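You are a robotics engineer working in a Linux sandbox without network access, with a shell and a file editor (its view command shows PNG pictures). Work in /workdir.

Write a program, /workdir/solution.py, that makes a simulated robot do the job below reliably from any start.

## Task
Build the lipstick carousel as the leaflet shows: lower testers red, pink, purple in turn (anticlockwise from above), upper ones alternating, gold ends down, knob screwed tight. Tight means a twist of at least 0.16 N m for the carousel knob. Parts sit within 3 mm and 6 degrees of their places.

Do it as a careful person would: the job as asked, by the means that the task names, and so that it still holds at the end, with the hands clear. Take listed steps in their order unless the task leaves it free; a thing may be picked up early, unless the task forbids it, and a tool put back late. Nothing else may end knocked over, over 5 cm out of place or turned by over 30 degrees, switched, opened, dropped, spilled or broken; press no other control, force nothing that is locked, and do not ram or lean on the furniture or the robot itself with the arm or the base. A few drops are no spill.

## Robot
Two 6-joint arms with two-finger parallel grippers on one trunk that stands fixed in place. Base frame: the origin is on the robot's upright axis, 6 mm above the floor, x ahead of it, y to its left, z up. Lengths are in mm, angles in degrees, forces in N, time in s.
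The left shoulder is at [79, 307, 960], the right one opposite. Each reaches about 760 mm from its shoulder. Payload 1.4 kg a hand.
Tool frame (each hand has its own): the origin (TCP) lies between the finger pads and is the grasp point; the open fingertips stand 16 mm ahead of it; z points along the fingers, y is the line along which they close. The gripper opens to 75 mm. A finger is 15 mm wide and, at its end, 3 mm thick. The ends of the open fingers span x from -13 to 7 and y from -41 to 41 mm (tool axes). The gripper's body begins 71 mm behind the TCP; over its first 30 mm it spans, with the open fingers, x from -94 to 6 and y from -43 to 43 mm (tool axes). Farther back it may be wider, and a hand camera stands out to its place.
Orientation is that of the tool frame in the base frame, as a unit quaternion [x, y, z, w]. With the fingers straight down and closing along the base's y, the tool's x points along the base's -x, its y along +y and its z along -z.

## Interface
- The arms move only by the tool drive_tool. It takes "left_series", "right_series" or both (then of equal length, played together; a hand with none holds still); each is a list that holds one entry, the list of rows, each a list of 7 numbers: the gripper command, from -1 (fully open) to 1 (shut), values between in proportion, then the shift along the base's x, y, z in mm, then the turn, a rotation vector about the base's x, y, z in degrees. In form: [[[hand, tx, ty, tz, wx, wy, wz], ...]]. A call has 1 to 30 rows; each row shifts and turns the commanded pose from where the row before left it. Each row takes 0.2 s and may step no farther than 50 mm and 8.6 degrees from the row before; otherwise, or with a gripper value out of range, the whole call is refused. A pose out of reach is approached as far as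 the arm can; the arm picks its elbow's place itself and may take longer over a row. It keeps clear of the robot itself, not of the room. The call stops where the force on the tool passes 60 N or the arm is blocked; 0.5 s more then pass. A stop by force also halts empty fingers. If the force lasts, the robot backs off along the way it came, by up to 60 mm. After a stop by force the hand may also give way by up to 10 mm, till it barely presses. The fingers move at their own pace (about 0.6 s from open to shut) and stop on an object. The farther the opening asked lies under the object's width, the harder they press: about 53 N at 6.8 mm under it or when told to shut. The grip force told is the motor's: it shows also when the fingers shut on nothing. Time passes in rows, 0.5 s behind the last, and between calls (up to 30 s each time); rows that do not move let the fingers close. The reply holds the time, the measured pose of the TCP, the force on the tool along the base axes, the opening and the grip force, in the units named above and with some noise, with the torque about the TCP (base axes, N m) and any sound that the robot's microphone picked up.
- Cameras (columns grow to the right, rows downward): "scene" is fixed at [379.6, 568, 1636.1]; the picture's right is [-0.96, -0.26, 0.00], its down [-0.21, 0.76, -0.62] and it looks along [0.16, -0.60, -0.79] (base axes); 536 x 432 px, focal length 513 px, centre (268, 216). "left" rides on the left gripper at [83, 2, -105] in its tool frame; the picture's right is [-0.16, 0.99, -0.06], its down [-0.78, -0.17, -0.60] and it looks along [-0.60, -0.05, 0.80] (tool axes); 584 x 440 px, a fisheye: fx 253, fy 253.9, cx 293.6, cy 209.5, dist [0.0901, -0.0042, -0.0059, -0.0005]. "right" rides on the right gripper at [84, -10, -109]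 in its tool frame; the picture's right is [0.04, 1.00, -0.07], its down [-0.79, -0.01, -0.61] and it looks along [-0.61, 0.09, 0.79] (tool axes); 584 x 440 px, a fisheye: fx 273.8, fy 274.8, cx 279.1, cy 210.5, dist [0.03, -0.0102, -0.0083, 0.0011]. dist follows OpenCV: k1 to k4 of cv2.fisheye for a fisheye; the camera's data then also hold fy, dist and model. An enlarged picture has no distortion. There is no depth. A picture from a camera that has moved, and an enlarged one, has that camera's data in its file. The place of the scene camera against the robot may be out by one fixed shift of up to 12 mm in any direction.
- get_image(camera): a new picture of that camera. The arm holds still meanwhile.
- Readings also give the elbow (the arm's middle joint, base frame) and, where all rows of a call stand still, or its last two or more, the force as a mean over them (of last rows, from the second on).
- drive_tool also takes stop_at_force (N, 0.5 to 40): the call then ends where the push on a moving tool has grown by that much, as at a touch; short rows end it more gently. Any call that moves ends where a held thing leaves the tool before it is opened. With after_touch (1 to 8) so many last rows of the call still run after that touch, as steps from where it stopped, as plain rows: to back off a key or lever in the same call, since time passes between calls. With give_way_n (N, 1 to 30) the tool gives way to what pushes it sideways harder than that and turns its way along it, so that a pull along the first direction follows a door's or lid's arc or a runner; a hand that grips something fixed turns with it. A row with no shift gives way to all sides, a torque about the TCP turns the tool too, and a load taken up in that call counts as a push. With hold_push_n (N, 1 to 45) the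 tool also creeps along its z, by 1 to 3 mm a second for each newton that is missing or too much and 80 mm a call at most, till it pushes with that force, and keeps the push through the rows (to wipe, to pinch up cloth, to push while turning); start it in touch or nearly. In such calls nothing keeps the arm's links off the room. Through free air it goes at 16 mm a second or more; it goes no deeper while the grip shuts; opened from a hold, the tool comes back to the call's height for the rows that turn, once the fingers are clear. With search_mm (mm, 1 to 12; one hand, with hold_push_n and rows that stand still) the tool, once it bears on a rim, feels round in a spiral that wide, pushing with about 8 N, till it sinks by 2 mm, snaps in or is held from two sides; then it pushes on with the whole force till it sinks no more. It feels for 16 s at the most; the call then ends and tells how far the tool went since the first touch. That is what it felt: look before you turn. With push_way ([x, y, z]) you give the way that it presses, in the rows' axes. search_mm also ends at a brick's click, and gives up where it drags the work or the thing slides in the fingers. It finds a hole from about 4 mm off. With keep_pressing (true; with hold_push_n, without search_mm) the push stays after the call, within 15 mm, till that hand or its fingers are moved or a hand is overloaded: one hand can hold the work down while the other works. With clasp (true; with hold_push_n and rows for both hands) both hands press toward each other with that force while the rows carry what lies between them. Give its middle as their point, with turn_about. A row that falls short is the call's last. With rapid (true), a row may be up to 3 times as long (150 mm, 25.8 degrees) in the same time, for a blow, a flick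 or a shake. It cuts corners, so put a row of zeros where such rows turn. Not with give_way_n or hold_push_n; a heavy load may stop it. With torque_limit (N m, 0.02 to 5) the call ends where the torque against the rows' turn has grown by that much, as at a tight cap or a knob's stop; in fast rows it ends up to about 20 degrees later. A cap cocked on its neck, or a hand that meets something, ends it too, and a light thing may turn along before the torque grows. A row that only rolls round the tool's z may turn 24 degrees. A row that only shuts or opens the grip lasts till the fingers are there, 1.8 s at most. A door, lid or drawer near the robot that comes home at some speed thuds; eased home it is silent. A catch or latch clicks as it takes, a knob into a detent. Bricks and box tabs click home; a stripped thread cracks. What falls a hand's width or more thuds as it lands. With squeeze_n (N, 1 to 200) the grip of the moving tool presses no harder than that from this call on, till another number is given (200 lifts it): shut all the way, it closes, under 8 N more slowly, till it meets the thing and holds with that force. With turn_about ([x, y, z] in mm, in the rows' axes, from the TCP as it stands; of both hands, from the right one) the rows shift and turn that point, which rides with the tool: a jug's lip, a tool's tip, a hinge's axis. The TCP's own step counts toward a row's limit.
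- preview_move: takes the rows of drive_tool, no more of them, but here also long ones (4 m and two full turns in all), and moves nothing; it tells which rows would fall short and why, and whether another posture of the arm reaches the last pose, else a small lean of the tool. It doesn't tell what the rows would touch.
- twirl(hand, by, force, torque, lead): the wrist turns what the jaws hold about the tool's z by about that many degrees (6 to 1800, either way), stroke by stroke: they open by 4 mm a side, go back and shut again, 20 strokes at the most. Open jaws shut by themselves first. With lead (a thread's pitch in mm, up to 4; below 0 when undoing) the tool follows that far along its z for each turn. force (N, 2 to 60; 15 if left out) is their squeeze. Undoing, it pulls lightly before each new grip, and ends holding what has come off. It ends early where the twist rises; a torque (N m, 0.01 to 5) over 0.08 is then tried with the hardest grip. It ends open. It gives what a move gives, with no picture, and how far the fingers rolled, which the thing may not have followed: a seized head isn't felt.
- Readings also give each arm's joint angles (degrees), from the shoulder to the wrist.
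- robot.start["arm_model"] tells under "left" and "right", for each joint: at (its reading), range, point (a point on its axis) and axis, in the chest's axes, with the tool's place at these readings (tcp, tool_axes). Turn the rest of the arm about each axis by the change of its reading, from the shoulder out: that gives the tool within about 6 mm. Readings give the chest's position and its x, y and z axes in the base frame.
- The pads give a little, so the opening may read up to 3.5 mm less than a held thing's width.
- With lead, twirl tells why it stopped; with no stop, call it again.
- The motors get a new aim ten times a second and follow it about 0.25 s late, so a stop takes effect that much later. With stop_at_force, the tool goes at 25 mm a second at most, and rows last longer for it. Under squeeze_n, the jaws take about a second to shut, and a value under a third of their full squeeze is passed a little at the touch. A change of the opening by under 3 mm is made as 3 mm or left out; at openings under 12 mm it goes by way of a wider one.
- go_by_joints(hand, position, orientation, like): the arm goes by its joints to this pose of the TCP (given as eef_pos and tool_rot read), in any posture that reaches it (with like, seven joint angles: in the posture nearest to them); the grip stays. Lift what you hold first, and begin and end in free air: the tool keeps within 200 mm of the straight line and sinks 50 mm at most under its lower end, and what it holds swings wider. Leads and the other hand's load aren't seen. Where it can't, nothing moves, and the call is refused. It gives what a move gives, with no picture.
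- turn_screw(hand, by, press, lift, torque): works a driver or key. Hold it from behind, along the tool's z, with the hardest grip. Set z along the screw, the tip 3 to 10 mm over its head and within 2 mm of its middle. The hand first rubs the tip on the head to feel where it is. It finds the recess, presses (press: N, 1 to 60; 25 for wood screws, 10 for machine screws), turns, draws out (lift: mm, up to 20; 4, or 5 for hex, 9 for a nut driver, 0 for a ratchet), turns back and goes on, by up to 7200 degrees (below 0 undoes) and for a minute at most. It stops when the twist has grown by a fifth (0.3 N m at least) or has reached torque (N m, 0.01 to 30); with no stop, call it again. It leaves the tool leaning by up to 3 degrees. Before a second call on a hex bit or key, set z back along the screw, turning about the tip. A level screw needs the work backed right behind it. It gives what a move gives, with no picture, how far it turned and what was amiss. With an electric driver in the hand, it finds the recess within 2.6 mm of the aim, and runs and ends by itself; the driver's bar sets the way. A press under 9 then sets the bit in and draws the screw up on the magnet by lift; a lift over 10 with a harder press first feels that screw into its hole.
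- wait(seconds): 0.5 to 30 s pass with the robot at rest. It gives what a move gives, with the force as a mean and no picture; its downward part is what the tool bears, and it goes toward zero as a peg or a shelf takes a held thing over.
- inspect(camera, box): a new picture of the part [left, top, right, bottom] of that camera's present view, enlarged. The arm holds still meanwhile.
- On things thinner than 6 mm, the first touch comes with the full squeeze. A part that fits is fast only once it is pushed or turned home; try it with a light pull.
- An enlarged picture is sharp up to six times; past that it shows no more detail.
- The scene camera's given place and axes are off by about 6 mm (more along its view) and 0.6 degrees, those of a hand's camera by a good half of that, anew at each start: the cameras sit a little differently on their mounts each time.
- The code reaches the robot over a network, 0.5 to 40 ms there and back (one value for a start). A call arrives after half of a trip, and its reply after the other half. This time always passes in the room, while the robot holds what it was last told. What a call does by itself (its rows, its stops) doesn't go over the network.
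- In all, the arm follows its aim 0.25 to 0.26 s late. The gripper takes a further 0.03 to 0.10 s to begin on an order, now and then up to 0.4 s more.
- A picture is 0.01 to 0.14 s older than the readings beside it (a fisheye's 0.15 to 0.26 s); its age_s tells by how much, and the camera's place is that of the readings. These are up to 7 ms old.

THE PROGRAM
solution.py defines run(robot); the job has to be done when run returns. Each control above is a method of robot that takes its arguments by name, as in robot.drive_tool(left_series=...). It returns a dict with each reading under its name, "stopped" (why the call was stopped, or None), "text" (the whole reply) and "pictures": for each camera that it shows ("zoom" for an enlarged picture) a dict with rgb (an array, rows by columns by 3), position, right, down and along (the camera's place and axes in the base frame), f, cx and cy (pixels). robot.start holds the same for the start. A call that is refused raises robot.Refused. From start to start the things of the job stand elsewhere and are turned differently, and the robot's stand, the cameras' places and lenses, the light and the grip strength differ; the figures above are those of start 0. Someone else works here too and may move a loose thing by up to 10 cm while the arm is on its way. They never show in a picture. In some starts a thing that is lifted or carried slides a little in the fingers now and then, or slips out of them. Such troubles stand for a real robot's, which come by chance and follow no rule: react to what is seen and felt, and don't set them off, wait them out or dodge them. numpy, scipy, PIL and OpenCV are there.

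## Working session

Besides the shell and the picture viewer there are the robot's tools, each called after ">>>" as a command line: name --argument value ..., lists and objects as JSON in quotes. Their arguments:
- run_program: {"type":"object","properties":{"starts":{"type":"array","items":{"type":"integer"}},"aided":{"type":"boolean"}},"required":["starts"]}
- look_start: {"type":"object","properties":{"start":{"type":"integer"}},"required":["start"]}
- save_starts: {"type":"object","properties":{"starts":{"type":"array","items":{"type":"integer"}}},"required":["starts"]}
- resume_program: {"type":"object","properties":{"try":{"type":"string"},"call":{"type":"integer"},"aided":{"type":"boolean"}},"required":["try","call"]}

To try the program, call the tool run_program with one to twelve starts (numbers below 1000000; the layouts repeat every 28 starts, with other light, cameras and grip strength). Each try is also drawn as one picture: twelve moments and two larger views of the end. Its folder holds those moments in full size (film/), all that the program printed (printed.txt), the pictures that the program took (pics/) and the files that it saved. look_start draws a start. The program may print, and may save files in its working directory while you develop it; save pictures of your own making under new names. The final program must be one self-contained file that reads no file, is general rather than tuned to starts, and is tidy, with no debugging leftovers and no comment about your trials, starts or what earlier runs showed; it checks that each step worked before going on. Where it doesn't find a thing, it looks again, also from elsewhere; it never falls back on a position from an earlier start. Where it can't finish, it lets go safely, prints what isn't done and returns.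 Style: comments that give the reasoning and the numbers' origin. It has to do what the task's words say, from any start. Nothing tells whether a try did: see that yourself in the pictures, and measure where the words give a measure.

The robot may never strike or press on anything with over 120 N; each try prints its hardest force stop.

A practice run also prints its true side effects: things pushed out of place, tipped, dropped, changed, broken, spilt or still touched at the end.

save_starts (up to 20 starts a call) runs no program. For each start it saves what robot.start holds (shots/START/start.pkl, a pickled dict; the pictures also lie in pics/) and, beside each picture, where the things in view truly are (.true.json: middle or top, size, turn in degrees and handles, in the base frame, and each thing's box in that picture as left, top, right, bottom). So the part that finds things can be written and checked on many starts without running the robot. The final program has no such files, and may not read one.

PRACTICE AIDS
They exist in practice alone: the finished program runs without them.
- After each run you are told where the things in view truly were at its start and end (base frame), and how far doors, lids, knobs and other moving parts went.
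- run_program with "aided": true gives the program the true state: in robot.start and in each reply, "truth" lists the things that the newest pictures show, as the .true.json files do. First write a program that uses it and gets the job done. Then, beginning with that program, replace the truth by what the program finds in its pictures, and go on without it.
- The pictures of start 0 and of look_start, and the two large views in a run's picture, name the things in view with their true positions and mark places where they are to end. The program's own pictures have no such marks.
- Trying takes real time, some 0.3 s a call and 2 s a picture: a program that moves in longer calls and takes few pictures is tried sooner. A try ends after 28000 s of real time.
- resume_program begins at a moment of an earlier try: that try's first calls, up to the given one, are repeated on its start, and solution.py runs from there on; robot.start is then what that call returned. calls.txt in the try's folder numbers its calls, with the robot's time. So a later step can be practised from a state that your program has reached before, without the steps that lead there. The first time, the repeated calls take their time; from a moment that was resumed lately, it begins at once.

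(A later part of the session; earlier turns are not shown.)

```bash
cd /workdir; cat src/80_build.py
```

```text
# --------------------------------------------------------------------------
# Handling: taking a part, and putting it on the post or into a cup
# --------------------------------------------------------------------------

FINGERTIP = np.array([6.3, 0.0, 16.0])      # the corner that is lowest when the hand is tilted
# For each kind, the radius that is gripped, and how far below the top the fingertips reach.
GRIPS = {"ring": (16.9, 7.3), "large plate": (14, 12), "small plate": (14, 13), "spacer": (10.9, 14),
         "drum": (22, 13), "knob": (15, 16), "tester": (9.4, 18)}
TILTS = (45, 48, 42, 50, 38, 52, 34, 55, 57, 59, 62, 65, 68)
SWINGS = range(-72, 73, 8)      # the hand's heading against the line from the shoulder
STANDOFF = 45.0                 # back along the fingers by this much, they are clear above the part
SLACK = 14.0                    # the fingers come and go this much wider than the part
LEAST_SLACK = 8.0               # where there is no more room; they come down up to 3 mm off
SQUEEZE = 20.0                  # ample for parts of 100 g at the most


def gripping(part, heading, tilt):
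    """The tool's pose for a grip on a part's head; its axis runs just behind the fingertips' corner.

    For a fallen part, heading and tilt are those that the hand has once it has stood the part up.
    """
    axes = attitude(heading, tilt)
    pose = Pose(part.top - GRIPS[part.kind][1] * part.scale * UP + 1.5 * level(heading) - axes @ FINGERTIP, axes)
    return pose.turned(turn_onto(UP, part.axis), part.top) if part.fallen else pose


def carrying(hold, base, heading, lean=0.0):
    """The tool's pose at which a held part stands upright on base, or leans back by some degrees."""
    axes = turn(turn_onto(hold.R[:, 2], UP))
    axes = turn([0, 0, heading - heading_of(axes)]) @ axes @ turn([0, -lean, 0])
    return Pose(base - axes @ hold.p, axes)


def pressing(place, heading, tilt, roll):
    """The tool's pose at which the shut fingertips press on a place.

    Rolled to the side, the camera is out of the way and the hand can lie flatter.
    """
    axes = attitude(heading, tilt, roll)
    return Pose(place - axes @ [2, -3 * np.sign(roll), 16], axes)


def backed(pose, by=STANDOFF):
    return pose.shifted(-by * pose.R[:, 2])


def endwise(part, grip):
    """Whether the pads are at the ends of a fallen part."""
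    return part.fallen and abs(part.axis @ grip.R[:, 1]) > 0.8


def width_of(part, grip=None):
    return part.height if grip and endwise(part, grip) else 2 * GRIPS[part.kind][0] * part.scale


def grips(arm, part):
    """The pads give by up to 3.5 mm."""
    return -4.5 < arm.opening - width_of(part, arm.pose) < 2


def cup_of(plate, number):
    return plate.pose.out(plate.scale * plate.shape.cups[number])


class Handler:
    """Plans grips, takes parts and sets them down."""

    def __init__(self, bench):
        self.bench, self.foot = bench, bench.foot
        self.stack = [bench.foot]       # the foot and all that is mounted on it
        self.side = 0.0                 # the swing that is preferred; a new try comes from another side

    def later(self, gone=()):
        """A stand-in for planning, with the carousel at its full size and without some parts."""
        later, bench = copy.copy(self), copy.copy(self.bench)
        bench.parts = [part for part in bench.parts if part not in gone]
        bench.parts.append(Part("carousel", self.foot.pose, bench.scale))
        later.bench = bench
        return later

    def headings(self, arm, place):
        """Headings for the hand at a place, each with its cost."""
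        return [(0.03 * abs(swing - self.side), bearing(place - arm.kin.shoulder) + swing) for swing in SWINGS]

    def watch_post(self, arm):
        """Where an arm's camera sees the post about square to the other hand's heading."""
        heading = -65 * arm.sign
        return Pose(self.foot.pose.p - 200 * level(heading) + 235 * UP, attitude(heading, 42))

    def watch(self, arm):
        pose = self.watch_post(arm)
        if norm(pose.p - arm.pose.p) > 15:
            Room(self.bench, arm).travel(pose)
        arm.open_wide()

    def seat_cost(self, arm, seat):
        """Cups on the hand's side of the post are best seen and reached."""
        return 0.03 * (seat - self.foot.pose.p)[:2] @ unit((seat - arm.kin.shoulder)[:2])

    def best_place(self, arm, part, seat, hold):
        """The best way to set a held part on its seat, as (worth, poses, (heading, lean, drop))."""
        options = []
        # The post has to pass the gripper's body, and the camera has to stay off the counter: the lowest
        # ring can only be brought within some mm of its seat, leaning as far as its short bore lets it.
        for lean, drop in ((0, 0), (4, 0), (7, 0), (9, 2), (9, 5)) if part.kind == "ring" else ((0, 0),):
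            for cost, heading in self.headings(arm, seat):
                end = carrying(hold, seat + drop * UP, heading, lean)
                entry = 30 if part.colour else self.foot.top[2] + 15 - seat[2]
                options.append((cost + 0.1 * (lean + drop) + self.seat_cost(arm, seat),
                                [end.shifted(entry * UP), end, backed(end)], (heading, lean, drop)))
        return Room(self.bench, arm, [part], self.watch_post(arm.other)).choose(options, width_of(part) + SLACK)

    def way_onto(self, arm, seat):
        _, poses, way = self.best_place(arm, arm.held, seat, arm.hold)
        note('put', arm.held, way)  #D
        if not poses:
            raise BadHold(f"the {arm.held} cannot be fitted as it is held")
        return way

    def screened(self, arm, part, grip):
        """How much of a part's head, or of a fallen part, other parts hide from a hand at a grip."""
        points = np.linspace(part.pose.p, part.top, 8) if part.fallen else part.top - 8 * UP + 9 * circle(8)
        eye = grip.out(arm.mount().p)
        return np.any([other.hides(points, eye, 0) for other in self.bench.parts if other is not part
                       and other.kind != "socket" and norm(other.middle - eye) < 150], axis=0).mean()

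    def plan(self, part, seat):
        """The best (worth, arm, grip) by which a part is brought to a seat, or merely taken if there is none."""
        best = (-20.0, None, None)
        if part.fallen and self.side < 0:       # for a change, it is first moved to a better place
            return best
        for rank, arm in enumerate(sorted(self.bench.arms, key=lambda arm: norm(part.pose.p - arm.kin.shoulder))):
            room = Room(self.bench, arm, rival=self.watch_post(arm.other))
            headings = [(cost + 3 * self.screened(arm, part, gripping(part, heading, 45)), heading) for cost, heading
                        in self.headings(arm, arm.kin.shoulder + part.axis if part.fallen else part.pose.p)]
            for tilt in TILTS:
                extra = rank + 0.04 * abs(tilt - (52 if part.kind == "knob" else 45))
                options = [(cost + extra, [gripping(part, heading, tilt), backed(gripping(part, heading, tilt))], None)
                           for cost, heading in headings]
                worth, poses, _ = room.choose(options, width_of(part) + SLACK, best[0] + 0.2)
                if poses and seat is not None:
                    worth = min(worth, self.best_place(arm, part, seat, poses[0].inverse() @ part.pose)[0] - extra)
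                if poses and worth > best[0]:
                    best = (worth, arm, poses[0])
        note('plan', part, part.pose.p, best[0], best[1] and best[1].side, best[2])  #D
        return best

    def stopgaps(self, arm, part, angles, shifts):
        """Grips (cost, poses, None) on a fallen part, at these angles to its axis and shifts from its middle."""
        options, rolls = [], (0, -12, 12) if 90 in angles else (0, -12, 12, -24, 24, -34, 34)
        for angle, shift, roll, tilt in itertools.product(angles, shifts, rolls, range(-40, 66, 15)):
            heading = bearing(part.axis) + angle
            axes = turn(roll * level(heading)) @ attitude(heading, tilt)
            grip = Pose(part.middle + shift * part.axis - axes @ [0.5, 0, 12.5], axes)
            cost = 0.1 * abs(roll - self.side / 2) + 0.03 * abs(tilt - 20 - self.side) + 0.04 * abs(shift)
            cost += 0.15 * abs(wrap(angle, 90)) + 6 * self.screened(arm, part, grip)
            options.append((cost, [grip, backed(grip)], None))
        return options

    def plan_stopgap(self, part):
        """The best (worth, arm, grip) by which a fallen part can be moved at all.

        It may have rolled up against something, so the fingers may also come less wide, and take it
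        near one end, from end to end, or a little askew: it lines up as they shut.
        """
        best, far = (-20.0, None, None), max(part.height / 2 - 12, 0)
        ways = [((0, 180), sorted({-far, 0, far}), width_of(part)), ((-15, 15, 165, 195), [0], width_of(part)),
                ((75, 90, 105, 255, 270, 285), [0], part.height)]
        for (angles, shifts, width), arm in itertools.product(ways, self.bench.arms):
            room = Room(self.bench, arm, rival=self.watch_post(arm.other))
            options = self.stopgaps(arm, part, angles, shifts) if width + SLACK < FULL_OPENING else []
            for slack in (SLACK, LEAST_SLACK):
                worth, poses, _ = room.choose(options, width + slack, best[0] + 0.2)
                best = (worth, arm, poses[0]) if poses else best
        note('waist', part, part.middle, part.axis, best[0], best[1] and best[1].side, best[2], best[2] and endwise(part, best[2]))  #D
        return best

    def sight_loose(self, arm, part):
        if part.fallen and self.screened(arm, part, arm.pose) > 0.7:
            return      # behind the rack: the tour's pictures have to do, and the grip is checked afterward
        view = arm.look(ball(part.middle, part.reach + 5))
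        if is_reversed(view, part, self.bench.parts):
            part.pose = part.reversed().pose
        part.pose = measure([view], {part: resting(part, 1.0)}, self.bench.parts)[part].pose
        check(part)  #D

    def sight_held(self, arm):
        """Finds a part that may have swung far about the line through the pads."""
        part, pads = arm.held, arm.pose.out([0, 0, 8])
        views = [eye.look(ball(pads, part.reach + 20)) for eye in (arm, arm.other)]
        swung = [part.pose.turned(angle * arm.pose.R[:, 1], pads) for angle in range(-84, 85, 12)]
        find = max((Find(views, part, Belief(pose, 3, 3, 5, spin_of(part, 3), pads), self.bench.parts)
                    for pose in swung), key=lambda find: find.score)
        note('held', part, find.score, find.part.pose.minus(part.pose), show('held', views, find.sightings))  #D
        if find.score > LIKELY:
            part.pose = find.part.pose
            arm.take(part)

    def close_on(self, arm, part, offset, sight, squeeze):
        """Steers the fingertips to an offset from the part's top, looking after each step, and grips."""
        allowed = np.array([1.8, 1.3, 1.0 if part.kind == "ring" else 1.8])
        for attempt in range(8):
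            sight(arm, part)
            miss = part.top + offset - arm.pose.out(FINGERTIP)
            note(' grip miss', miss @ turn([0, 0, heading_of(arm.pose.R)]))  #D
            if np.all(np.abs(miss @ turn([0, 0, heading_of(arm.pose.R)])) < allowed * (1 + 0.15 * attempt)):
                break
            if norm(miss) > 15:
                raise Lost(part)
            arm.nudge(arm.pose.p, miss)
        else:
            raise Trouble(f"the fingers could not be brought round the {part}")
        arm.set_fingers(0, squeeze_n=squeeze)
        note(' gripped', arm.opening, width_of(part))  #D
        if not grips(arm, part):
            raise Trouble(f"the fingers did not close on the {part}")

    def pick(self, arm, part, grip):
        """Takes a part, unless it is not as expected: then the grip has to be planned anew."""
        offset, width = grip.out(FINGERTIP) - part.top, width_of(part, grip)
        self.watch(arm.other)
        room, slacks = Room(self.bench, arm), (SLACK, LEAST_SLACK) if part.fallen else (SLACK,)
        arm.set_fingers(width + max(slacks, key=lambda slack: room.hand_gap(grip, width + slack)))
        room.travel(backed(grip))
        self.sight_loose(arm, part)
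        shift = part.top + offset - grip.out(FINGERTIP)
        if norm(shift) > 12:
            return
        arm.follow([backed(grip, 30).shifted(shift), grip.shifted(shift)])
        self.close_on(arm, part, offset, self.sight_loose, SQUEEZE)
        # The jaws have lined it up and centred it.
        if part.fallen:
            across = arm.pose.R[:, 1] * (part.axis @ arm.pose.R[:, 1])
            axis = unit(across if endwise(part, arm.pose) else part.axis - across)
            part.pose = part.pose.turned(turn_onto(part.axis, axis), part.middle)
        arm.take(part)
        arm.hold.p[1] -= arm.pose.into(part.middle if part.fallen else part.top)[1]
        arm.follow([arm.pose.shifted(30 * UP)], 6)
        part.sunk = -1.0

    def let_go(self, arm):
        part, arm.held = arm.held, None
        arm.set_fingers(width_of(part, arm.pose) + SLACK)
        arm.follow([backed(arm.pose)])

    def free_spots(self, arm, part, distance):
        """Places on the counter with room for a part, best that far from the shoulder."""
        spots = box(range(400, 680, 20), range(-520, 401, 20), [self.bench.table])
        spots = spots[self.bench.ground.find_simplex(spots[:, :2]) >= 0]
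        spots = spots[cdist(spots, self.bench.clutter).min(axis=1, initial=1e3) > 85]       # its far side is not known
        room = cdist(spots[:, :2], Room(self.later().bench, arm, [part]).points[::3, :2]).min(axis=1) - part.reach
        costs = 0.02 * np.abs(norm((spots - arm.kin.shoulder)[:, :2]) - distance) - 0.08 * room.clip(0, 50)
        return [(costs[i], spots[i]) for i in np.argsort(costs) if room[i] > 10][:25]

    def set_down(self, arm):
        """Stands the held part on a free spot; if its hold does not allow that, lays it so that a new grip does."""
        part, options = arm.held, []
        toppling = bearing([part.height, 2 * part.radius])
        leans = [lean for lean in (0, -8, 8, -20, 20, -45, 45) if abs(lean) < 0.6 * toppling]
        for lean in leans + [-90, 90]:
            # The hand can stand a part up only if that lies near, and across the line from the shoulder.
            lying = abs(lean) == 90
            for cost, spot in self.free_spots(arm, part, 400 if lying else 500):
                for swing in (-100, -80, 80, 100) if lying else SWINGS[::3]:
                    heading = bearing(spot - arm.kin.shoulder) + swing
                    pose = carrying(arm.hold, spot, heading, lean)
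                    if lying and endwise(part, arm.pose):
                        pose = Pose(spot, attitude(heading - 90, 30))
                    there = part.at(pose @ arm.hold)
                    pose = pose.shifted(spot - np.r_[there.middle[:2], there.cloud()[:, 2].min()])
                    path = [pose.shifted(25 * UP), pose, backed(pose)]
                    options.append((cost + 0.03 * abs(swing) + np.sqrt(abs(lean)), path, None))
                    if lying:
                        again = gripping(part.at(pose @ arm.hold), bearing(there.axis), 58)
                        options.append((options[-1][0] - 5, path + [backed(again), again], None))
        poses = Room(self.later().bench, arm).choose(options, width_of(part, arm.pose) + SLACK)[1]
        if not poses:
            raise Trouble(f"there is no room to set the {part} down")
        note('set down', part, poses[1], len(poses))  #D
        Room(self.bench, arm).travel(poses[0])
        arm.follow(poses[1:2], 5, free=False)
        self.let_go(arm)
        rest = unit(part.axis * [1, 1, 0]) if part.lean > 60 else UP
        part.pose = part.pose.turned(turn_onto(part.axis, rest), part.middle)
        part.pose = part.pose.shifted((self.bench.table - part.cloud()[:, 2].min()) * UP)

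    def drag(self, part):
        """Draws a part that is too far off for a grip nearer, by fingertips on its top; they reach 5 cm farther."""
        best = (-20.0, None, None)
        for arm in self.bench.arms:
            room, options = Room(self.bench, arm, [part], self.watch_post(arm.other)), []
            ahead = bearing(part.pose.p - arm.kin.shoulder)
            for length, aside in itertools.product((80, 55, 30), (0, -25, 25, -45, 45, -62, 62)):
                shift = -length * level(ahead + aside)
                twins = [part.at(part.pose.shifted(share * shift)) for share in (0.5, 1)]
                if min(twin.distance(room.points).min() for twin in twins) < 12:
                    continue
                cost = 0.08 * max(norm((part.pose.p + shift - arm.kin.shoulder)[:2]) - 670, 0) + 0.01 * length
                for tilt, roll, swing in itertools.product((56, 60, 63, 66), (-90, -65, 65, 90), (0, -12, 12)):
                    # Pressed beyond its middle, a tall part does not tip toward the hand.
                    aim = part.top + 0.25 * min(part.height, width_of(part)) * level(ahead)
                    pose = pressing(part.middle + part.radius * UP if part.fallen else aim, ahead + swing, tilt, roll)
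                    path = [pose.shifted(20 * UP), pose, pose.shifted(shift), pose.shifted(shift + 20 * UP)]
                    options.append((cost + 0.1 * (tilt - 56) + 0.03 * abs(swing), path, arm))
            found = room.choose(options, 0, best[0])
            best = found if found[1] else best
        _, poses, arm = best
        note('drag', part, best[0], poses and (arm.side, poses[1], poses[2].p - poses[1].p))  #D
        if not poses:
            raise Trouble(f"the {part} is out of reach")
        self.watch(arm.other)
        arm.set_fingers(0, squeeze_n=SQUEEZE)
        Room(self.bench, arm).travel(poses[0])
        planned = part.top
        self.sight_loose(arm, part)
        poses = [pose.shifted(part.top - planned) for pose in poses]
        path = [poses[1], poses[1], *between(poses[1:3], 4, 5)]
        arm.follow(poses[1:2], 5)
        arm.bear(path, [1.5] * len(path))
        arm.follow(poses[3:], 6)
        part.pose = part.pose.shifted(poses[2].p - poses[1].p)
        self.sight_loose(arm, part)


class Fitter(Handler):
    """Puts parts on the post and testers into the cups."""

    def seat(self):
        """Where the next part on the post comes to rest."""
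        heights = [part.height for part in self.stack[1:] if not part.colour]
        return self.foot.pose.p + (SEAT * self.bench.scale + sum(heights)) * UP

    def shift_stack(self, shift):
        for part in self.stack:
            part.pose = part.pose.shifted(shift * [1, 1, 0])

    def spin_plate(self, plate, angle):
        for part in [plate, *plate.riders.values()]:
            part.pose = part.pose.turned([0, 0, angle], self.foot.pose.p)

    def follow_twin(self, part, twin):
        """Moves the whole stack to where one of its parts was seen."""
        self.shift_stack(twin.pose.p - part.pose.p)
        self.spin_plate(part, spin_of(part, twin.pose.minus(part.pose)[5]))

    def mounted(self, part, doubt):
        """A plate with testers on one side leans within the play of its bore."""
        return Belief(part.pose, 2 * doubt, 0.7, 0.1 + spin_of(part, 0.4), spin_of(part, 3 * doubt))

    def look_both(self, arm, points):
        """The arms' calibrations differ by up to 6 mm, so the onlooker's place counts for less."""
        views = [arm.look(points), arm.other.look(points)]
        views[1].spread = 3 * VIEW_SPREAD
        return views

    def sight_plate(self, arm, plate):
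        """Measures how a plate is turned; the testers' colours tell its like cups apart."""
        views = self.look_both(arm, ball(plate.top, plate.radius))
        self.follow_twin(plate, measure(views, {plate: self.mounted(plate, 1.3)}, self.bench.parts)[plate])
        votes = {}
        for angle in np.arange(0, 360, 360 / len(plate.shape.cups)):
            twins = [rider.at(rider.pose.turned([0, 0, angle], plate.pose.p)) for rider in plate.riders.values()]
            votes[angle] = 0.3 * (angle == 0) + sum(view.paint(twin.colour, view.project(ball(twin.badge, 5))).mean()
                                                    for view in views for twin in twins)
        note(' plate suits', np.array(list(votes.values())))  #D
        self.spin_plate(plate, max(votes, key=votes.get))

    def enter(self, arm, target, mouth, depth, heading):
        """Brings the held part that deep over or into a mouth on the target; gives the mouth's place.

        A step errs by about 1 mm each way and the chamfers catch 2.7 mm, so both cameras look after
        every step; a part that has landed on the rim is lifted and lined up anew.
        """
        part, stuck, deepest = arm.held, 0, -1.0
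        Room(self.bench, arm).travel(carrying(arm.hold, mouth + 15 * UP, heading))
        mouth, seen, onlooker = target.pose.into(mouth), target, None
        below = 30 if target is self.foot else mouth[2] - target.height / 2
        for attempt in range(30):
            views = self.look_both(arm, np.vstack([ball(part.middle, part.reach),
                                                   ball(seen.pose.out(mouth) - below * UP, 32)]))
            doubt = 0.6 if attempt else 1.3
            if onlooker:
                views[1].expected, views[1].spread = onlooker, 1.5 * VIEW_SPREAD
            twins = measure(views, {part: Belief(part.pose, doubt, doubt, 2 * doubt, spin_of(part, 2), arm.pose.p),
                                    target: self.mounted(target, doubt).about(Pose(seen.pose.p, target.pose.R))},
                            self.bench.parts)
            part.pose, seen, onlooker = twins[part].pose, twins[target], views[1].pose
            arm.take(part)
            check(part, seen)  #D
            if part.colour and abs(seen.pose.minus(target.pose)[5]) > 12:
                raise Trouble(f"the {target} has turned")
            self.follow_twin(target, seen)
            goal = seen.pose.out(mouth)
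            aside, sunk = norm((goal - part.pose.p)[:2]), (goal - part.pose.p)[2]
            note(' enter', (goal - part.pose.p) @ turn([0, 0, heading]), 'lean', part.lean)  #D
            if sunk > depth and aside < 2.7:
                return goal
            stuck, deepest = (0, sunk) if sunk > deepest + 0.5 or sunk < -1 else (stuck + 1, deepest)
            lined_up = aside < 1.3 + 0.03 * attempt and part.lean < 1.5 and sunk > -6
            if lined_up and stuck < 3 or sunk > 0.5 and aside < 2.7 and stuck < 2 and part.lean < 4:
                # The hand skids forward as soon as it bears on something, so it aims a little short.
                arm.nudge(part.pose.p, (goal - part.pose.p) * [1, 1, 0] - 0.4 * level(heading)
                          - min(depth + 3 - sunk, 7.0 if sunk < 0 else 9.0) * UP, free=False)
            elif sunk > -1:
                arm.nudge(part.pose.p, (sunk + 4) * UP)
            elif aside > 3.5 or sunk < -7 or part.lean > 1.3:
                arm.follow([carrying(arm.hold, goal + 3.5 * UP, heading)], 5)
            else:
                arm.nudge(part.pose.p, goal + 2.8 * UP - part.pose.p)
        raise Trouble(f"the {part} would not go in")

    def verify(self, arm, part, seat):
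        """Sees that a part sits upright on its seat."""
        twin = part.at(Pose(seat, turn(turn_onto(part.axis, UP)) @ part.pose.R))
        views = self.look_both(arm, ball(twin.middle, twin.reach + 10))
        seen = measure(views, {twin: Belief(twin.pose, 2, 1, 1.5 if part.colour else 0.5, spin_of(part, 4))},
                       [other for other in self.bench.parts if other is not part])[twin]
        check(seen)  #D
        if abs(seen.pose.p[2] - seat[2]) > 3.5 or seen.lean > 6 or norm(seen.pose.p - seat) > 12:
            raise Lost(part)
        part.pose = twin.pose
        self.stack.append(part)
        if not part.colour:
            self.follow_twin(part, seen)

    def put_on_post(self, arm):
        part = arm.held
        heading, lean, drop = self.way_onto(arm, self.seat())
        # The upper testers may hide the post, so the drum is aimed by their plate.
        target = self.plates()[-1] if part.kind == "drum" else self.foot
        tip = self.enter(arm, target, self.foot.top, 6.5, heading)
        # The thread ends in a shoulder 12 mm down, on which a part can still catch.
        for depth in (19, 22, 26):
            arm.nudge(part.pose.p, tip - depth * UP - 0.5 * level(heading) - part.pose.p, free=False)
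            if part.pose.p[2] < tip[2] - 15:
                break
        else:
            raise Trouble(f"the {part} sticks on the post")
        seat = np.r_[tip[:2], self.seat()[2] + drop]
        arm.follow([carrying(arm.hold, (part.pose.p + seat) / 2, heading, lean),
                    carrying(arm.hold, seat, heading, lean)], 6, free=False)
        note(' above seat', part.pose.p - seat)  #D
        self.let_go(arm)
        self.verify(arm, part, self.seat())

    def plates(self):
        return [part for part in self.stack if len(part.shape.cups)]

    def put_in_cup(self, arm, plate, number):
        part, depth = arm.held, CUP_DEPTH * plate.scale
        heading = self.way_onto(arm, cup_of(plate, number))[0]
        rim = self.enter(arm, plate, cup_of(plate, number) + depth * UP, 4.5, heading)
        arm.nudge(part.pose.p, rim - (depth - 1) * UP - part.pose.p, free=False)
        note(' above seat', part.pose.p - rim + depth * UP)  #D
        if part.pose.p[2] > rim[2] - 6:
            raise Trouble(f"the {part} sticks in its cup")
        self.let_go(arm)
        self.verify(arm, part, cup_of(plate, number))

    def swing(self, arm, plate, angle):
        """Turns a plate by up to a right angle: the fingers stand loosely round a tester and lead it along."""
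        post, testers, options = self.foot.pose.p, plate.riders.values(), []
        ahead = bearing(post - arm.kin.shoulder)
        self.watch(arm.other)
        for tester, share, tilt, follow in itertools.product(testers, (1.0, 0.7, 0.4), (45, 52), (0.5, 0.8)):
            poses = []
            for step in np.linspace(0, share * angle, 5):
                there = tester.at(tester.pose.turned([0, 0, step], post))
                poses.append(gripping(there, ahead + follow * wrap(bearing(post - there.pose.p) - ahead), tilt))
            cost = 10 * (1 - share) + self.seat_cost(arm, poses[2].p) + 0.04 * tilt + follow
            options.append((cost, [backed(poses[0]), *poses, backed(poses[-1])], share * angle))
        width = width_of(tester)
        _, poses, angle = Room(self.bench, arm, without=testers).choose(options, width + 8)
        if not poses:
            raise Trouble(f"the {plate} cannot be turned")
        note('swing', angle)  #D
        arm.set_fingers(width + SLACK)
        Room(self.bench, arm).travel(poses[0])
        arm.follow(poses[1:2])
        arm.set_fingers(width + 4)
        arm.follow(poses[2:-1], 5, free=False)
        arm.set_fingers(width + SLACK)
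        arm.follow(poses[-1:])
        self.spin_plate(plate, angle - 10 * np.sign(angle))     # the play in the fingers and in the cup is lost
        self.sight_plate(arm, plate)
```

```bash
cd /workdir; cat src/85_knob.py src/90_main.py
```

```text
# --------------------------------------------------------------------------
# The knob
# --------------------------------------------------------------------------

TIGHT = 0.23            # N m: the task's 0.16, and the 0.07 that friction may show on a free knob
STIFF_STEPS = 36        # the knob seats within 10 steps of 2 degrees; what stays stiff far longer is the foot, slipping
HOLD_DOWN = 18.0        # each hand's push; from 25 N on the wrist gives so far that the robot takes it as blocked
RIM = (61.0, 10.3)      # radius and height of the strip of the foot that fingertips reach under the plate


class Screwer(Fitter):
    """Screws the knob on.  No hand reaches it from straight above, so a tilted hand swings round it."""

    def __init__(self, bench):
        super().__init__(bench)
        self.gap, self.gaps = 9.0, []       # between the knob and the drum: as last seen, and before each stroke
        self.twist, self.stiff_steps = 0.0, 0

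    def sweep(self, arm, pose_at, most):
        """The headings, clockwise and 6 degrees apart, of the widest swing round the knob within reach."""
        ahead = bearing(self.foot.pose.p - arm.kin.shoulder)
        ends = []
        for sign in (1, -1):
            swing = 0
            while swing < most and arm.posture_for(pose_at(ahead + sign * (swing + 12)))[1] < 0.3:
                swing += 6
            ends.append(ahead + sign * swing)
        return np.arange(ends[0], ends[1] - 1, -6)

    def start_knob(self, arm):
        """Sets the knob on the thread and gives it a first turn."""
        self.way_onto(arm, self.foot.top)
        headings = self.sweep(arm, lambda heading: carrying(arm.hold, self.foot.top, heading), 54)
        # Of the two ends, the one toward the onlooker is cut short: it would look along the same line, and be near.
        ahead = bearing(self.foot.pose.p - arm.kin.shoulder)
        headings = headings[(headings - ahead) * arm.sign > -25]
        headings = headings[headings - ahead < 25]
        tip = self.enter(arm, self.stack[-1], self.foot.top, 2.0, headings[0])      # the thread takes from 2.4 mm on
        poses = [carrying(arm.hold, tip - 4 * UP, heading) for heading in (headings[0], *headings)]
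        arm.bear(poses, [2.0] * len(poses))
        if not self.caught(arm, poses[-1]):
            raise Trouble("the knob has not caught its thread")

    def caught(self, arm, pose):
        """Whether a light pull from a pose fails to lift the held knob; if so, it is mounted and let go."""
        knob, low = arm.held, arm.held.pose.p[2]
        arm.bear([pose] * 4, [0, -1.5, -3, -3])     # the carousel weighs 6 N; a free hand rises by 12 mm
        note(' pull', knob.pose.p[2] - low, arm.force)  #D
        if knob.pose.p[2] > low + 6:
            return False
        arm.bear([pose] * 2, [-1.5, 0])
        arm.held, knob.pose = None, Pose(self.foot.top - 4 * UP)
        self.stack.append(knob)
        arm.set_fingers(width_of(knob) + SLACK)
        return True

    def sight_knob(self, arm, knob):
        """Also measures the gap between the knob and the drum."""
        drum = self.stack[-2]
        views, beliefs = [arm.look(ball(drum.top, 40))], {part: Belief(part.pose, 2, 1, 0.3) for part in (knob, drum)}
        try:
            twins = measure(views, beliefs, self.bench.parts)
        except Lost:        # the upper testers may have turned in front of the drum
            twins = measure(views, {knob: beliefs[knob]}, self.bench.parts)
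        self.shift_stack(twins[knob].pose.p - knob.pose.p)
        for part, twin in twins.items():
            part.pose = Pose(twin.pose.p)
        self.gap = (knob.pose.p[2] - drum.top[2]) / knob.scale

    @contextlib.contextmanager
    def on_knob(self, arm, knob, swing, squeeze):
        """Grips the knob anew, and gives the poses of a stroke, 2 degrees apart; afterward it lets go."""
        distance = norm((knob.pose.p - arm.kin.shoulder)[:2])
        tilt = np.interp(distance, (540, 620), (50, 60))        # a flatter hand reaches farther
        headings = self.sweep(arm, lambda heading: gripping(knob, heading, tilt), swing)
        grip = gripping(knob, headings[0], tilt)
        if norm(grip.out(FINGERTIP) - arm.pose.out(FINGERTIP)) > 15:
            arm.set_fingers(width_of(knob) + SLACK)
            Room(self.bench, arm).travel(backed(grip))
            self.sight_knob(arm, knob)
        present = heading_of(arm.pose.R)
        back = np.linspace(present, headings[0], int(abs(present - headings[0]) / 6.8) + 2)
        arm.follow([gripping(knob, heading, tilt) for heading in back[1:]], 14)
        self.close_on(arm, knob, gripping(knob, headings[0], tilt).out(FINGERTIP) - knob.top, self.sight_knob, squeeze)
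        self.gaps.append(self.gap)
        note('STROKE', self.gap, squeeze, knob_truth())  #D
        try:
            yield [arm.pose.turned([0, 0, -angle], knob.pose.p) for angle in np.arange(0, np.ptp(headings) + 1, 2)]
        finally:
            arm.set_fingers(width_of(knob) + SLACK)

    def steer_by_plate(self, arm, pose, free=True):
        """Sights the large plate, and goes to a pose that is given from its middle; upward first."""
        plate = self.plates()[0]
        view = arm.look(ball(plate.pose.p, plate.radius))
        twin = measure([view], {plate: self.mounted(plate, 1.3)}, self.bench.parts)[plate]
        self.spin_plate(plate, twin.pose.minus(plate.pose)[5])
        goal = pose.shifted(twin.pose.p)
        note(' pin miss', goal.p - arm.pose.p)  #D
        arm.follow([arm.pose.shifted(max(goal.p[2] - arm.pose.p[2], 0) * UP), goal], 5, free=free)

    @contextlib.contextmanager
    def at_rim(self, arm):
        """Brings the shut fingertips before the foot's rim, and gives their pose on it, from the plate's middle."""
        plate, options = self.plates()[0], []
        for (cost, heading), tilt, roll in itertools.product(self.headings(arm, plate.pose.p), (64, 60), (-90, 90)):
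            place = self.foot.pose.p + plate.scale * (RIM[1] * UP - RIM[0] * level(heading))
            pose = pressing(place, heading, tilt, roll)
            options.append((cost - 0.2 * tilt, [backed(pose), pose], None))
        poses = Room(self.bench, arm, [self.foot, plate]).choose(options, 0)[1]
        if not poses:
            raise Trouble("the foot cannot be held")
        rim = poses[1].shifted(-plate.pose.p)
        arm.set_fingers(0, squeeze_n=200)
        Room(self.bench, arm).travel(poses[0])
        try:
            self.steer_by_plate(arm, backed(rim, 14))
            yield rim
        finally:
            arm.follow([backed(arm.pose)], 6, free=False)

    def runs_free(self):
        """The knob meets the post's shoulder 2 mm over the drum; a free stroke takes it down by a third of a mm.

        Of three gaps the middle one counts, as a glint on the knob can spoil one.
        """
        now, before = np.median(self.gaps[-3:] or self.gap), np.median(self.gaps[-9:-6] or np.inf)
        return 3.5 < now < before - 0.5

    def gets_tight(self, arm, poses, rim, limit):
        """Makes a stroke step by step, feeling the twist after each, and ends it where the knob is tight.

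        The loose foot would turn along at 0.05 N m, so the hand pushes down, and the other presses on the foot's rim.
        """
        self.steer_by_plate(arm.other, rim.shifted(2.5 * UP))
        self.steer_by_plate(arm.other, rim.shifted(-UP), free=False)
        ramp, rim, twists = np.linspace(0, HOLD_DOWN, 7), arm.other.pose, [0.0, 0.0]
        arm.other.bear([rim] * 7, ramp)
        arm.bear(poses[:1] * 7, ramp)
        for pose in poses[1:]:
            arm.bear([pose], [HOLD_DOWN])
            twists.append(arm.torque[2] + np.cross(arm.pose.p - self.foot.top, arm.force)[2] / 1000)
            self.twist = max(np.mean(twists[-3:]), twists[-1] - 0.1)        # a single reading scatters by up to 0.1
            self.stiff_steps += self.twist > 0.6 * TIGHT
            if self.twist > limit or self.stiff_steps > STIFF_STEPS:
                break
        note(' TWISTS', np.array(twists[2:]), arm.force, arm.other.force)  #D
        arm.bear([pose] * 7, ramp[::-1])
        arm.other.bear([rim] * 7, ramp[::-1])
        return self.twist > limit

    def tighten(self, arm, knob):
        self.bench.retire(arm.other)
        while self.runs_free():
            with self.on_knob(arm, knob, 54, SQUEEZE) as poses:
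                arm.bear(poses[3::3], [0.5] * len(poses))
        tights = []
        with self.at_rim(arm.other) as rim:
            # A poor grip can twist the fingers too, so a second one has to feel nearly as much.
            while tights[-2:] != [True, True] and len(tights) < 14 and self.stiff_steps <= STIFF_STEPS:
                with self.on_knob(arm, knob, 30, 200) as poses:
                    tights.append(self.gets_tight(arm, poses, rim, 0.8 * TIGHT if any(tights[-1:]) else TIGHT))
        arm.follow([backed(arm.pose)])
        if tights[-2:] != [True, True]:
            raise Unfinished("the knob was not felt to be tight")
        if np.median(self.gaps[-3:]) > 4.5:
            raise Unfinished("the knob is tight, but not down")
        print(f"The carousel is built; the knob sits {self.gap:.1f} mm over the drum and holds {self.twist:.2f} N m.")


# --------------------------------------------------------------------------
# The job, step by step
# --------------------------------------------------------------------------

COLUMN = ("foot", "ring", "large plate", "spacer", "ring", "small plate", "drum", "knob")
COLOURS = {"large plate": ("red", "pink", "purple"), "small plate": ("brown", "orange")}    # anticlockwise


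class Builder(Screwer):
    def loose(self, kind, colour=None):
        """The parts of a kind that are not yet mounted, the nearest first."""
        parts = [part for part in self.bench.parts
                 if (part.kind, part.colour) == (kind, colour) and part not in self.stack]
        return sorted(parts, key=lambda part: norm(part.pose.p - self.nearest_arm(part.pose.p).kin.shoulder))

    def holder(self):
        return next((arm for arm in self.bench.arms if arm.held), None)

    def held(self):
        return self.holder() and self.holder().held

    def nearest_arm(self, place):
        return min(self.bench.arms, key=lambda arm: norm(place - arm.kin.shoulder))

    def worth_later(self, part):
        """How well a part can be gripped when its turn comes; of the rings, the second one's turn."""
        before = COLUMN[:len(COLUMN) - COLUMN[::-1].index(part.kind)]
        gone = [other for other in self.bench.parts
                if other is not part and (other.kind in before or other.colour and "drum" in before)]
        return self.later(gone).plan(part, None)[0]

    def bring_nearer(self, part):
        """Moves a part to where it can be gripped well; one that stands on its head is laid on its side."""
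        self.part, (_, arm, grip) = part, self.plan(part.reversed() if part.lean > 170 else part, None)
        if part.fallen and not arm:
            _, arm, grip = self.plan_stopgap(part)
        if not arm:
            return self.drag(part)
        self.pick(arm, part, grip)
        if arm.held:
            self.sight_held(arm)
            self.set_down(arm)
            self.sight_loose(arm, part)
            self.side = 0.0

    def first_rings(self):
        """A ring that the carousel would cut off later goes on first."""
        rings = self.loose("ring")
        return [ring for ring in rings if not self.side and self.worth_later(ring) <= 0] or rings

    def clear_behind(self):
        """Parts that the growing carousel would cut off are fetched out while only the post is in the way."""
        for kind in COLUMN[3:]:
            for part in 4 * self.loose(kind):
                if self.worth_later(part) > 0:
                    break
                self.bring_nearer(part)

    def fetch(self, parts, seat):
        """Takes one of some like parts (rather an early one) so that it can go on a seat; gives the arm."""
        for _ in range(7):
            if self.holder():
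                return self.holder()
            plans = [self.plan(part, seat) for part in parts]
            number = np.argmax([worth - 0.5 * rank for rank, (worth, _, _) in enumerate(plans)])
            self.part, (_, arm, grip) = parts[number], plans[number]
            if arm:
                self.pick(arm, self.part, grip)
            else:
                self.bring_nearer(self.part)
        raise Trouble(f"no good grip on the {self.part} was found")

    def next_cup(self, plate, arm):
        """The cups are filled clockwise, and the plate is turned on so that the next one faces the arm."""
        count, near = len(plate.shape.cups), bearing(arm.kin.shoulder - self.foot.pose.p)

        def offset(number):
            return wrap(bearing(cup_of(plate, number) - plate.pose.p) - near)

        if not plate.riders:
            return min(range(count), key=lambda number: abs(offset(number) - 57 + 180 / count))
        number = (list(plate.riders)[-1] - 1) % count
        for _ in range(4):
            if abs(offset(number)) > 58 and not self.holder():
                self.swing(arm, plate, np.clip(35 - offset(number), -90, 90))
        return number

    def step(self):
        """Does the next thing that the leaflet shows; tells whether that was the last."""
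        column = [part for part in self.stack if not part.colour]
        top, self.cup = column[-1], None
        self.part = self.held()
        if len(top.riders) < len(top.shape.cups):
            rack = np.mean([socket.pose.p for socket in self.loose("socket")], axis=0)
            self.cup = self.next_cup(top, self.nearest_arm(rack))
            colours = COLOURS[top.kind]
            # The first tester sets where the order begins.
            first, colour = next(((cup, rider.colour) for cup, rider in top.riders.items()), (self.cup, colours[0]))
            colour = colours[(colours.index(colour) + self.cup - first) % len(colours)]
            self.put_in_cup(self.fetch(self.loose("tester", colour), cup_of(top, self.cup)), top, self.cup)
            top.riders[self.cup] = self.part
        elif top.kind == "drum":
            self.start_knob(self.fetch(self.loose("knob"), self.foot.top))
        elif top.kind == "knob":
            self.tighten(min(self.bench.arms, key=lambda arm: norm(arm.pose.p - top.pose.p)), top)
        elif top is self.foot:
            self.put_on_post(self.holder() or self.fetch(self.first_rings(), self.seat()))
        else:
            if len(column) == 2 and not self.holder():
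                self.clear_behind()
            self.put_on_post(self.fetch(self.loose(COLUMN[len(column)]), self.seat()))
        return top.kind == "knob"

    def withdraw(self, arm):
        """Lifts the hand, with or without a part, out of whatever it was at."""
        if arm.held and not grips(arm, arm.held):
            arm.held = None
        on_post = arm.held and norm((arm.held.middle - self.foot.top)[:2]) < 15
        if on_post and arm.held.kind == "knob" and arm.held.pose.p[2] < self.foot.top[2]:
            self.caught(arm, arm.pose)      # or the whole carousel would come along
        if arm.held:
            rise = self.foot.top[2] + 15 - arm.held.pose.p[2] if on_post else 25.0
        else:
            if arm.grip > 0.99:
                arm.set_fingers(width_of(self.part or self.stack[-1]) + SLACK)
            rise = 30.0 if Room(self.bench, arm).gap(arm.posture) < AMPLE else 0.0
        if rise > 0:
            arm.follow([arm.pose.shifted(rise * UP)], 6)

    def find_stack(self, views):
        """The carousel is known by its uppermost disc; with testers on it, that shows poorly anywhere else."""
        bench, disc = self.bench, (self.plates() or [self.foot])[-1]
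        others = [part for part in bench.parts if part not in self.stack and part is not self.part]
        here = Find(bench.best_views(disc, views, bench.parts, 3), disc, self.mounted(disc, 2.0), bench.parts)
        ratings = [(here.score, here.part)] + (bench.search(disc, views, others, 3) if here.score < GOOD else [])
        score, twin = max(ratings, key=lambda rating: rating[0])
        note('stack', here.score, score, twin.pose.minus(disc.pose))  #D
        if score > FAIR:
            self.shift_stack(twin.pose.p - disc.pose.p)

    def resurvey(self):
        bench = self.bench
        views = bench.steady_tour()
        self.find_stack(views)
        loose = [part for part in bench.parts if part.kind != "socket" and part not in (*self.stack, self.held())]
        floors = [bench.table, bench.table + RACK_FLOOR * bench.scale]
        floors += [cup_of(plate, 0)[2] for plate in self.plates()]
        if self.part in bench.find_again(loose, self.part, views, floors):
            raise Lost(self.part)

    def slid_home(self, arm, part):
        """Whether a part that left the fingers over its seat has found that by itself."""
        plate = part.colour and self.plates()[-1]
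        try:
            self.verify(arm, part, cup_of(plate, self.cup) if plate else self.seat())
        except Lost:
            return False
        if plate:
            plate.riders[self.cup] = part
        return True

    def recover(self, trouble, tries):
        """Gets clear, and finds out how things stand after a trouble."""
        arms, part, lost = self.bench.arms, self.part, getattr(trouble, "part", None)
        worker = self.holder() or min(arms, key=lambda arm: norm(arm.pose.p - (part or self.foot).top))
        self.find_stack([worker.other.look(ball(self.foot.pose.p + 60 * UP, 150))])
        for arm in arms:
            self.withdraw(arm)
        if worker.held:
            self.watch(worker.other)
            self.sight_held(worker)
            if tries % 3 == 2 or isinstance(trouble, BadHold):
                self.set_down(worker)
        elif part and part.kind != "knob" and norm((part.pose.p - self.foot.pose.p)[:2]) < self.foot.radius:
            if self.slid_home(worker, part):
                return
        if part and not worker.held or lost not in (None, worker.held):
            self.resurvey()
        for plate in self.plates()[-1:] if self.cup is not None or lost else ():
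            for arm in arms:
                if not arm.held:
                    self.watch(arm)
            self.sight_plate(worker.other if worker.held else worker, plate)
        if worker.held:
            self.watch(worker.other)

    def build(self):
        done, tries, trouble = False, 0, None
        while not done:
            checkpoint(self)  #D
            count = len(self.stack)
            try:
                if trouble:
                    self.recover(trouble, tries - 1)
                trouble = None
                done = self.step()
            except Trouble as new:
                print(f"Trouble: {new}.")
                note('TROUBLE', new)  #D
                trouble, tries = new.with_traceback(None), tries + 1
            if len(self.stack) > count:
                tries = int(bool(trouble))
            if tries > 7:
                raise Unfinished(str(trouble))
            self.side = (0, 24, -24)[tries % 3]

    def to_do(self):
        left = [str(part) for part in self.bench.parts if part.kind != "socket" and part not in self.stack]
        return ", ".join([*left, "tightening the knob"])


def run(robot):
    bench, builder = Bench(robot), None
    try:
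        bench.survey()
        builder = Builder(bench)
        builder.build()
    except (Trouble, Unfinished) as reason:
        print(f"Not finished, for {reason}. Still to do: {builder.to_do() if builder else 'everything'}.")
    for arm in bench.arms:
        try:
            if builder:
                builder.withdraw(arm)
            if arm.held:
                builder.set_down(arm)
            bench.retire(arm)
        except Trouble as trouble:
            print(f"The {arm.side} hand stays where it is, for {trouble}.")
```

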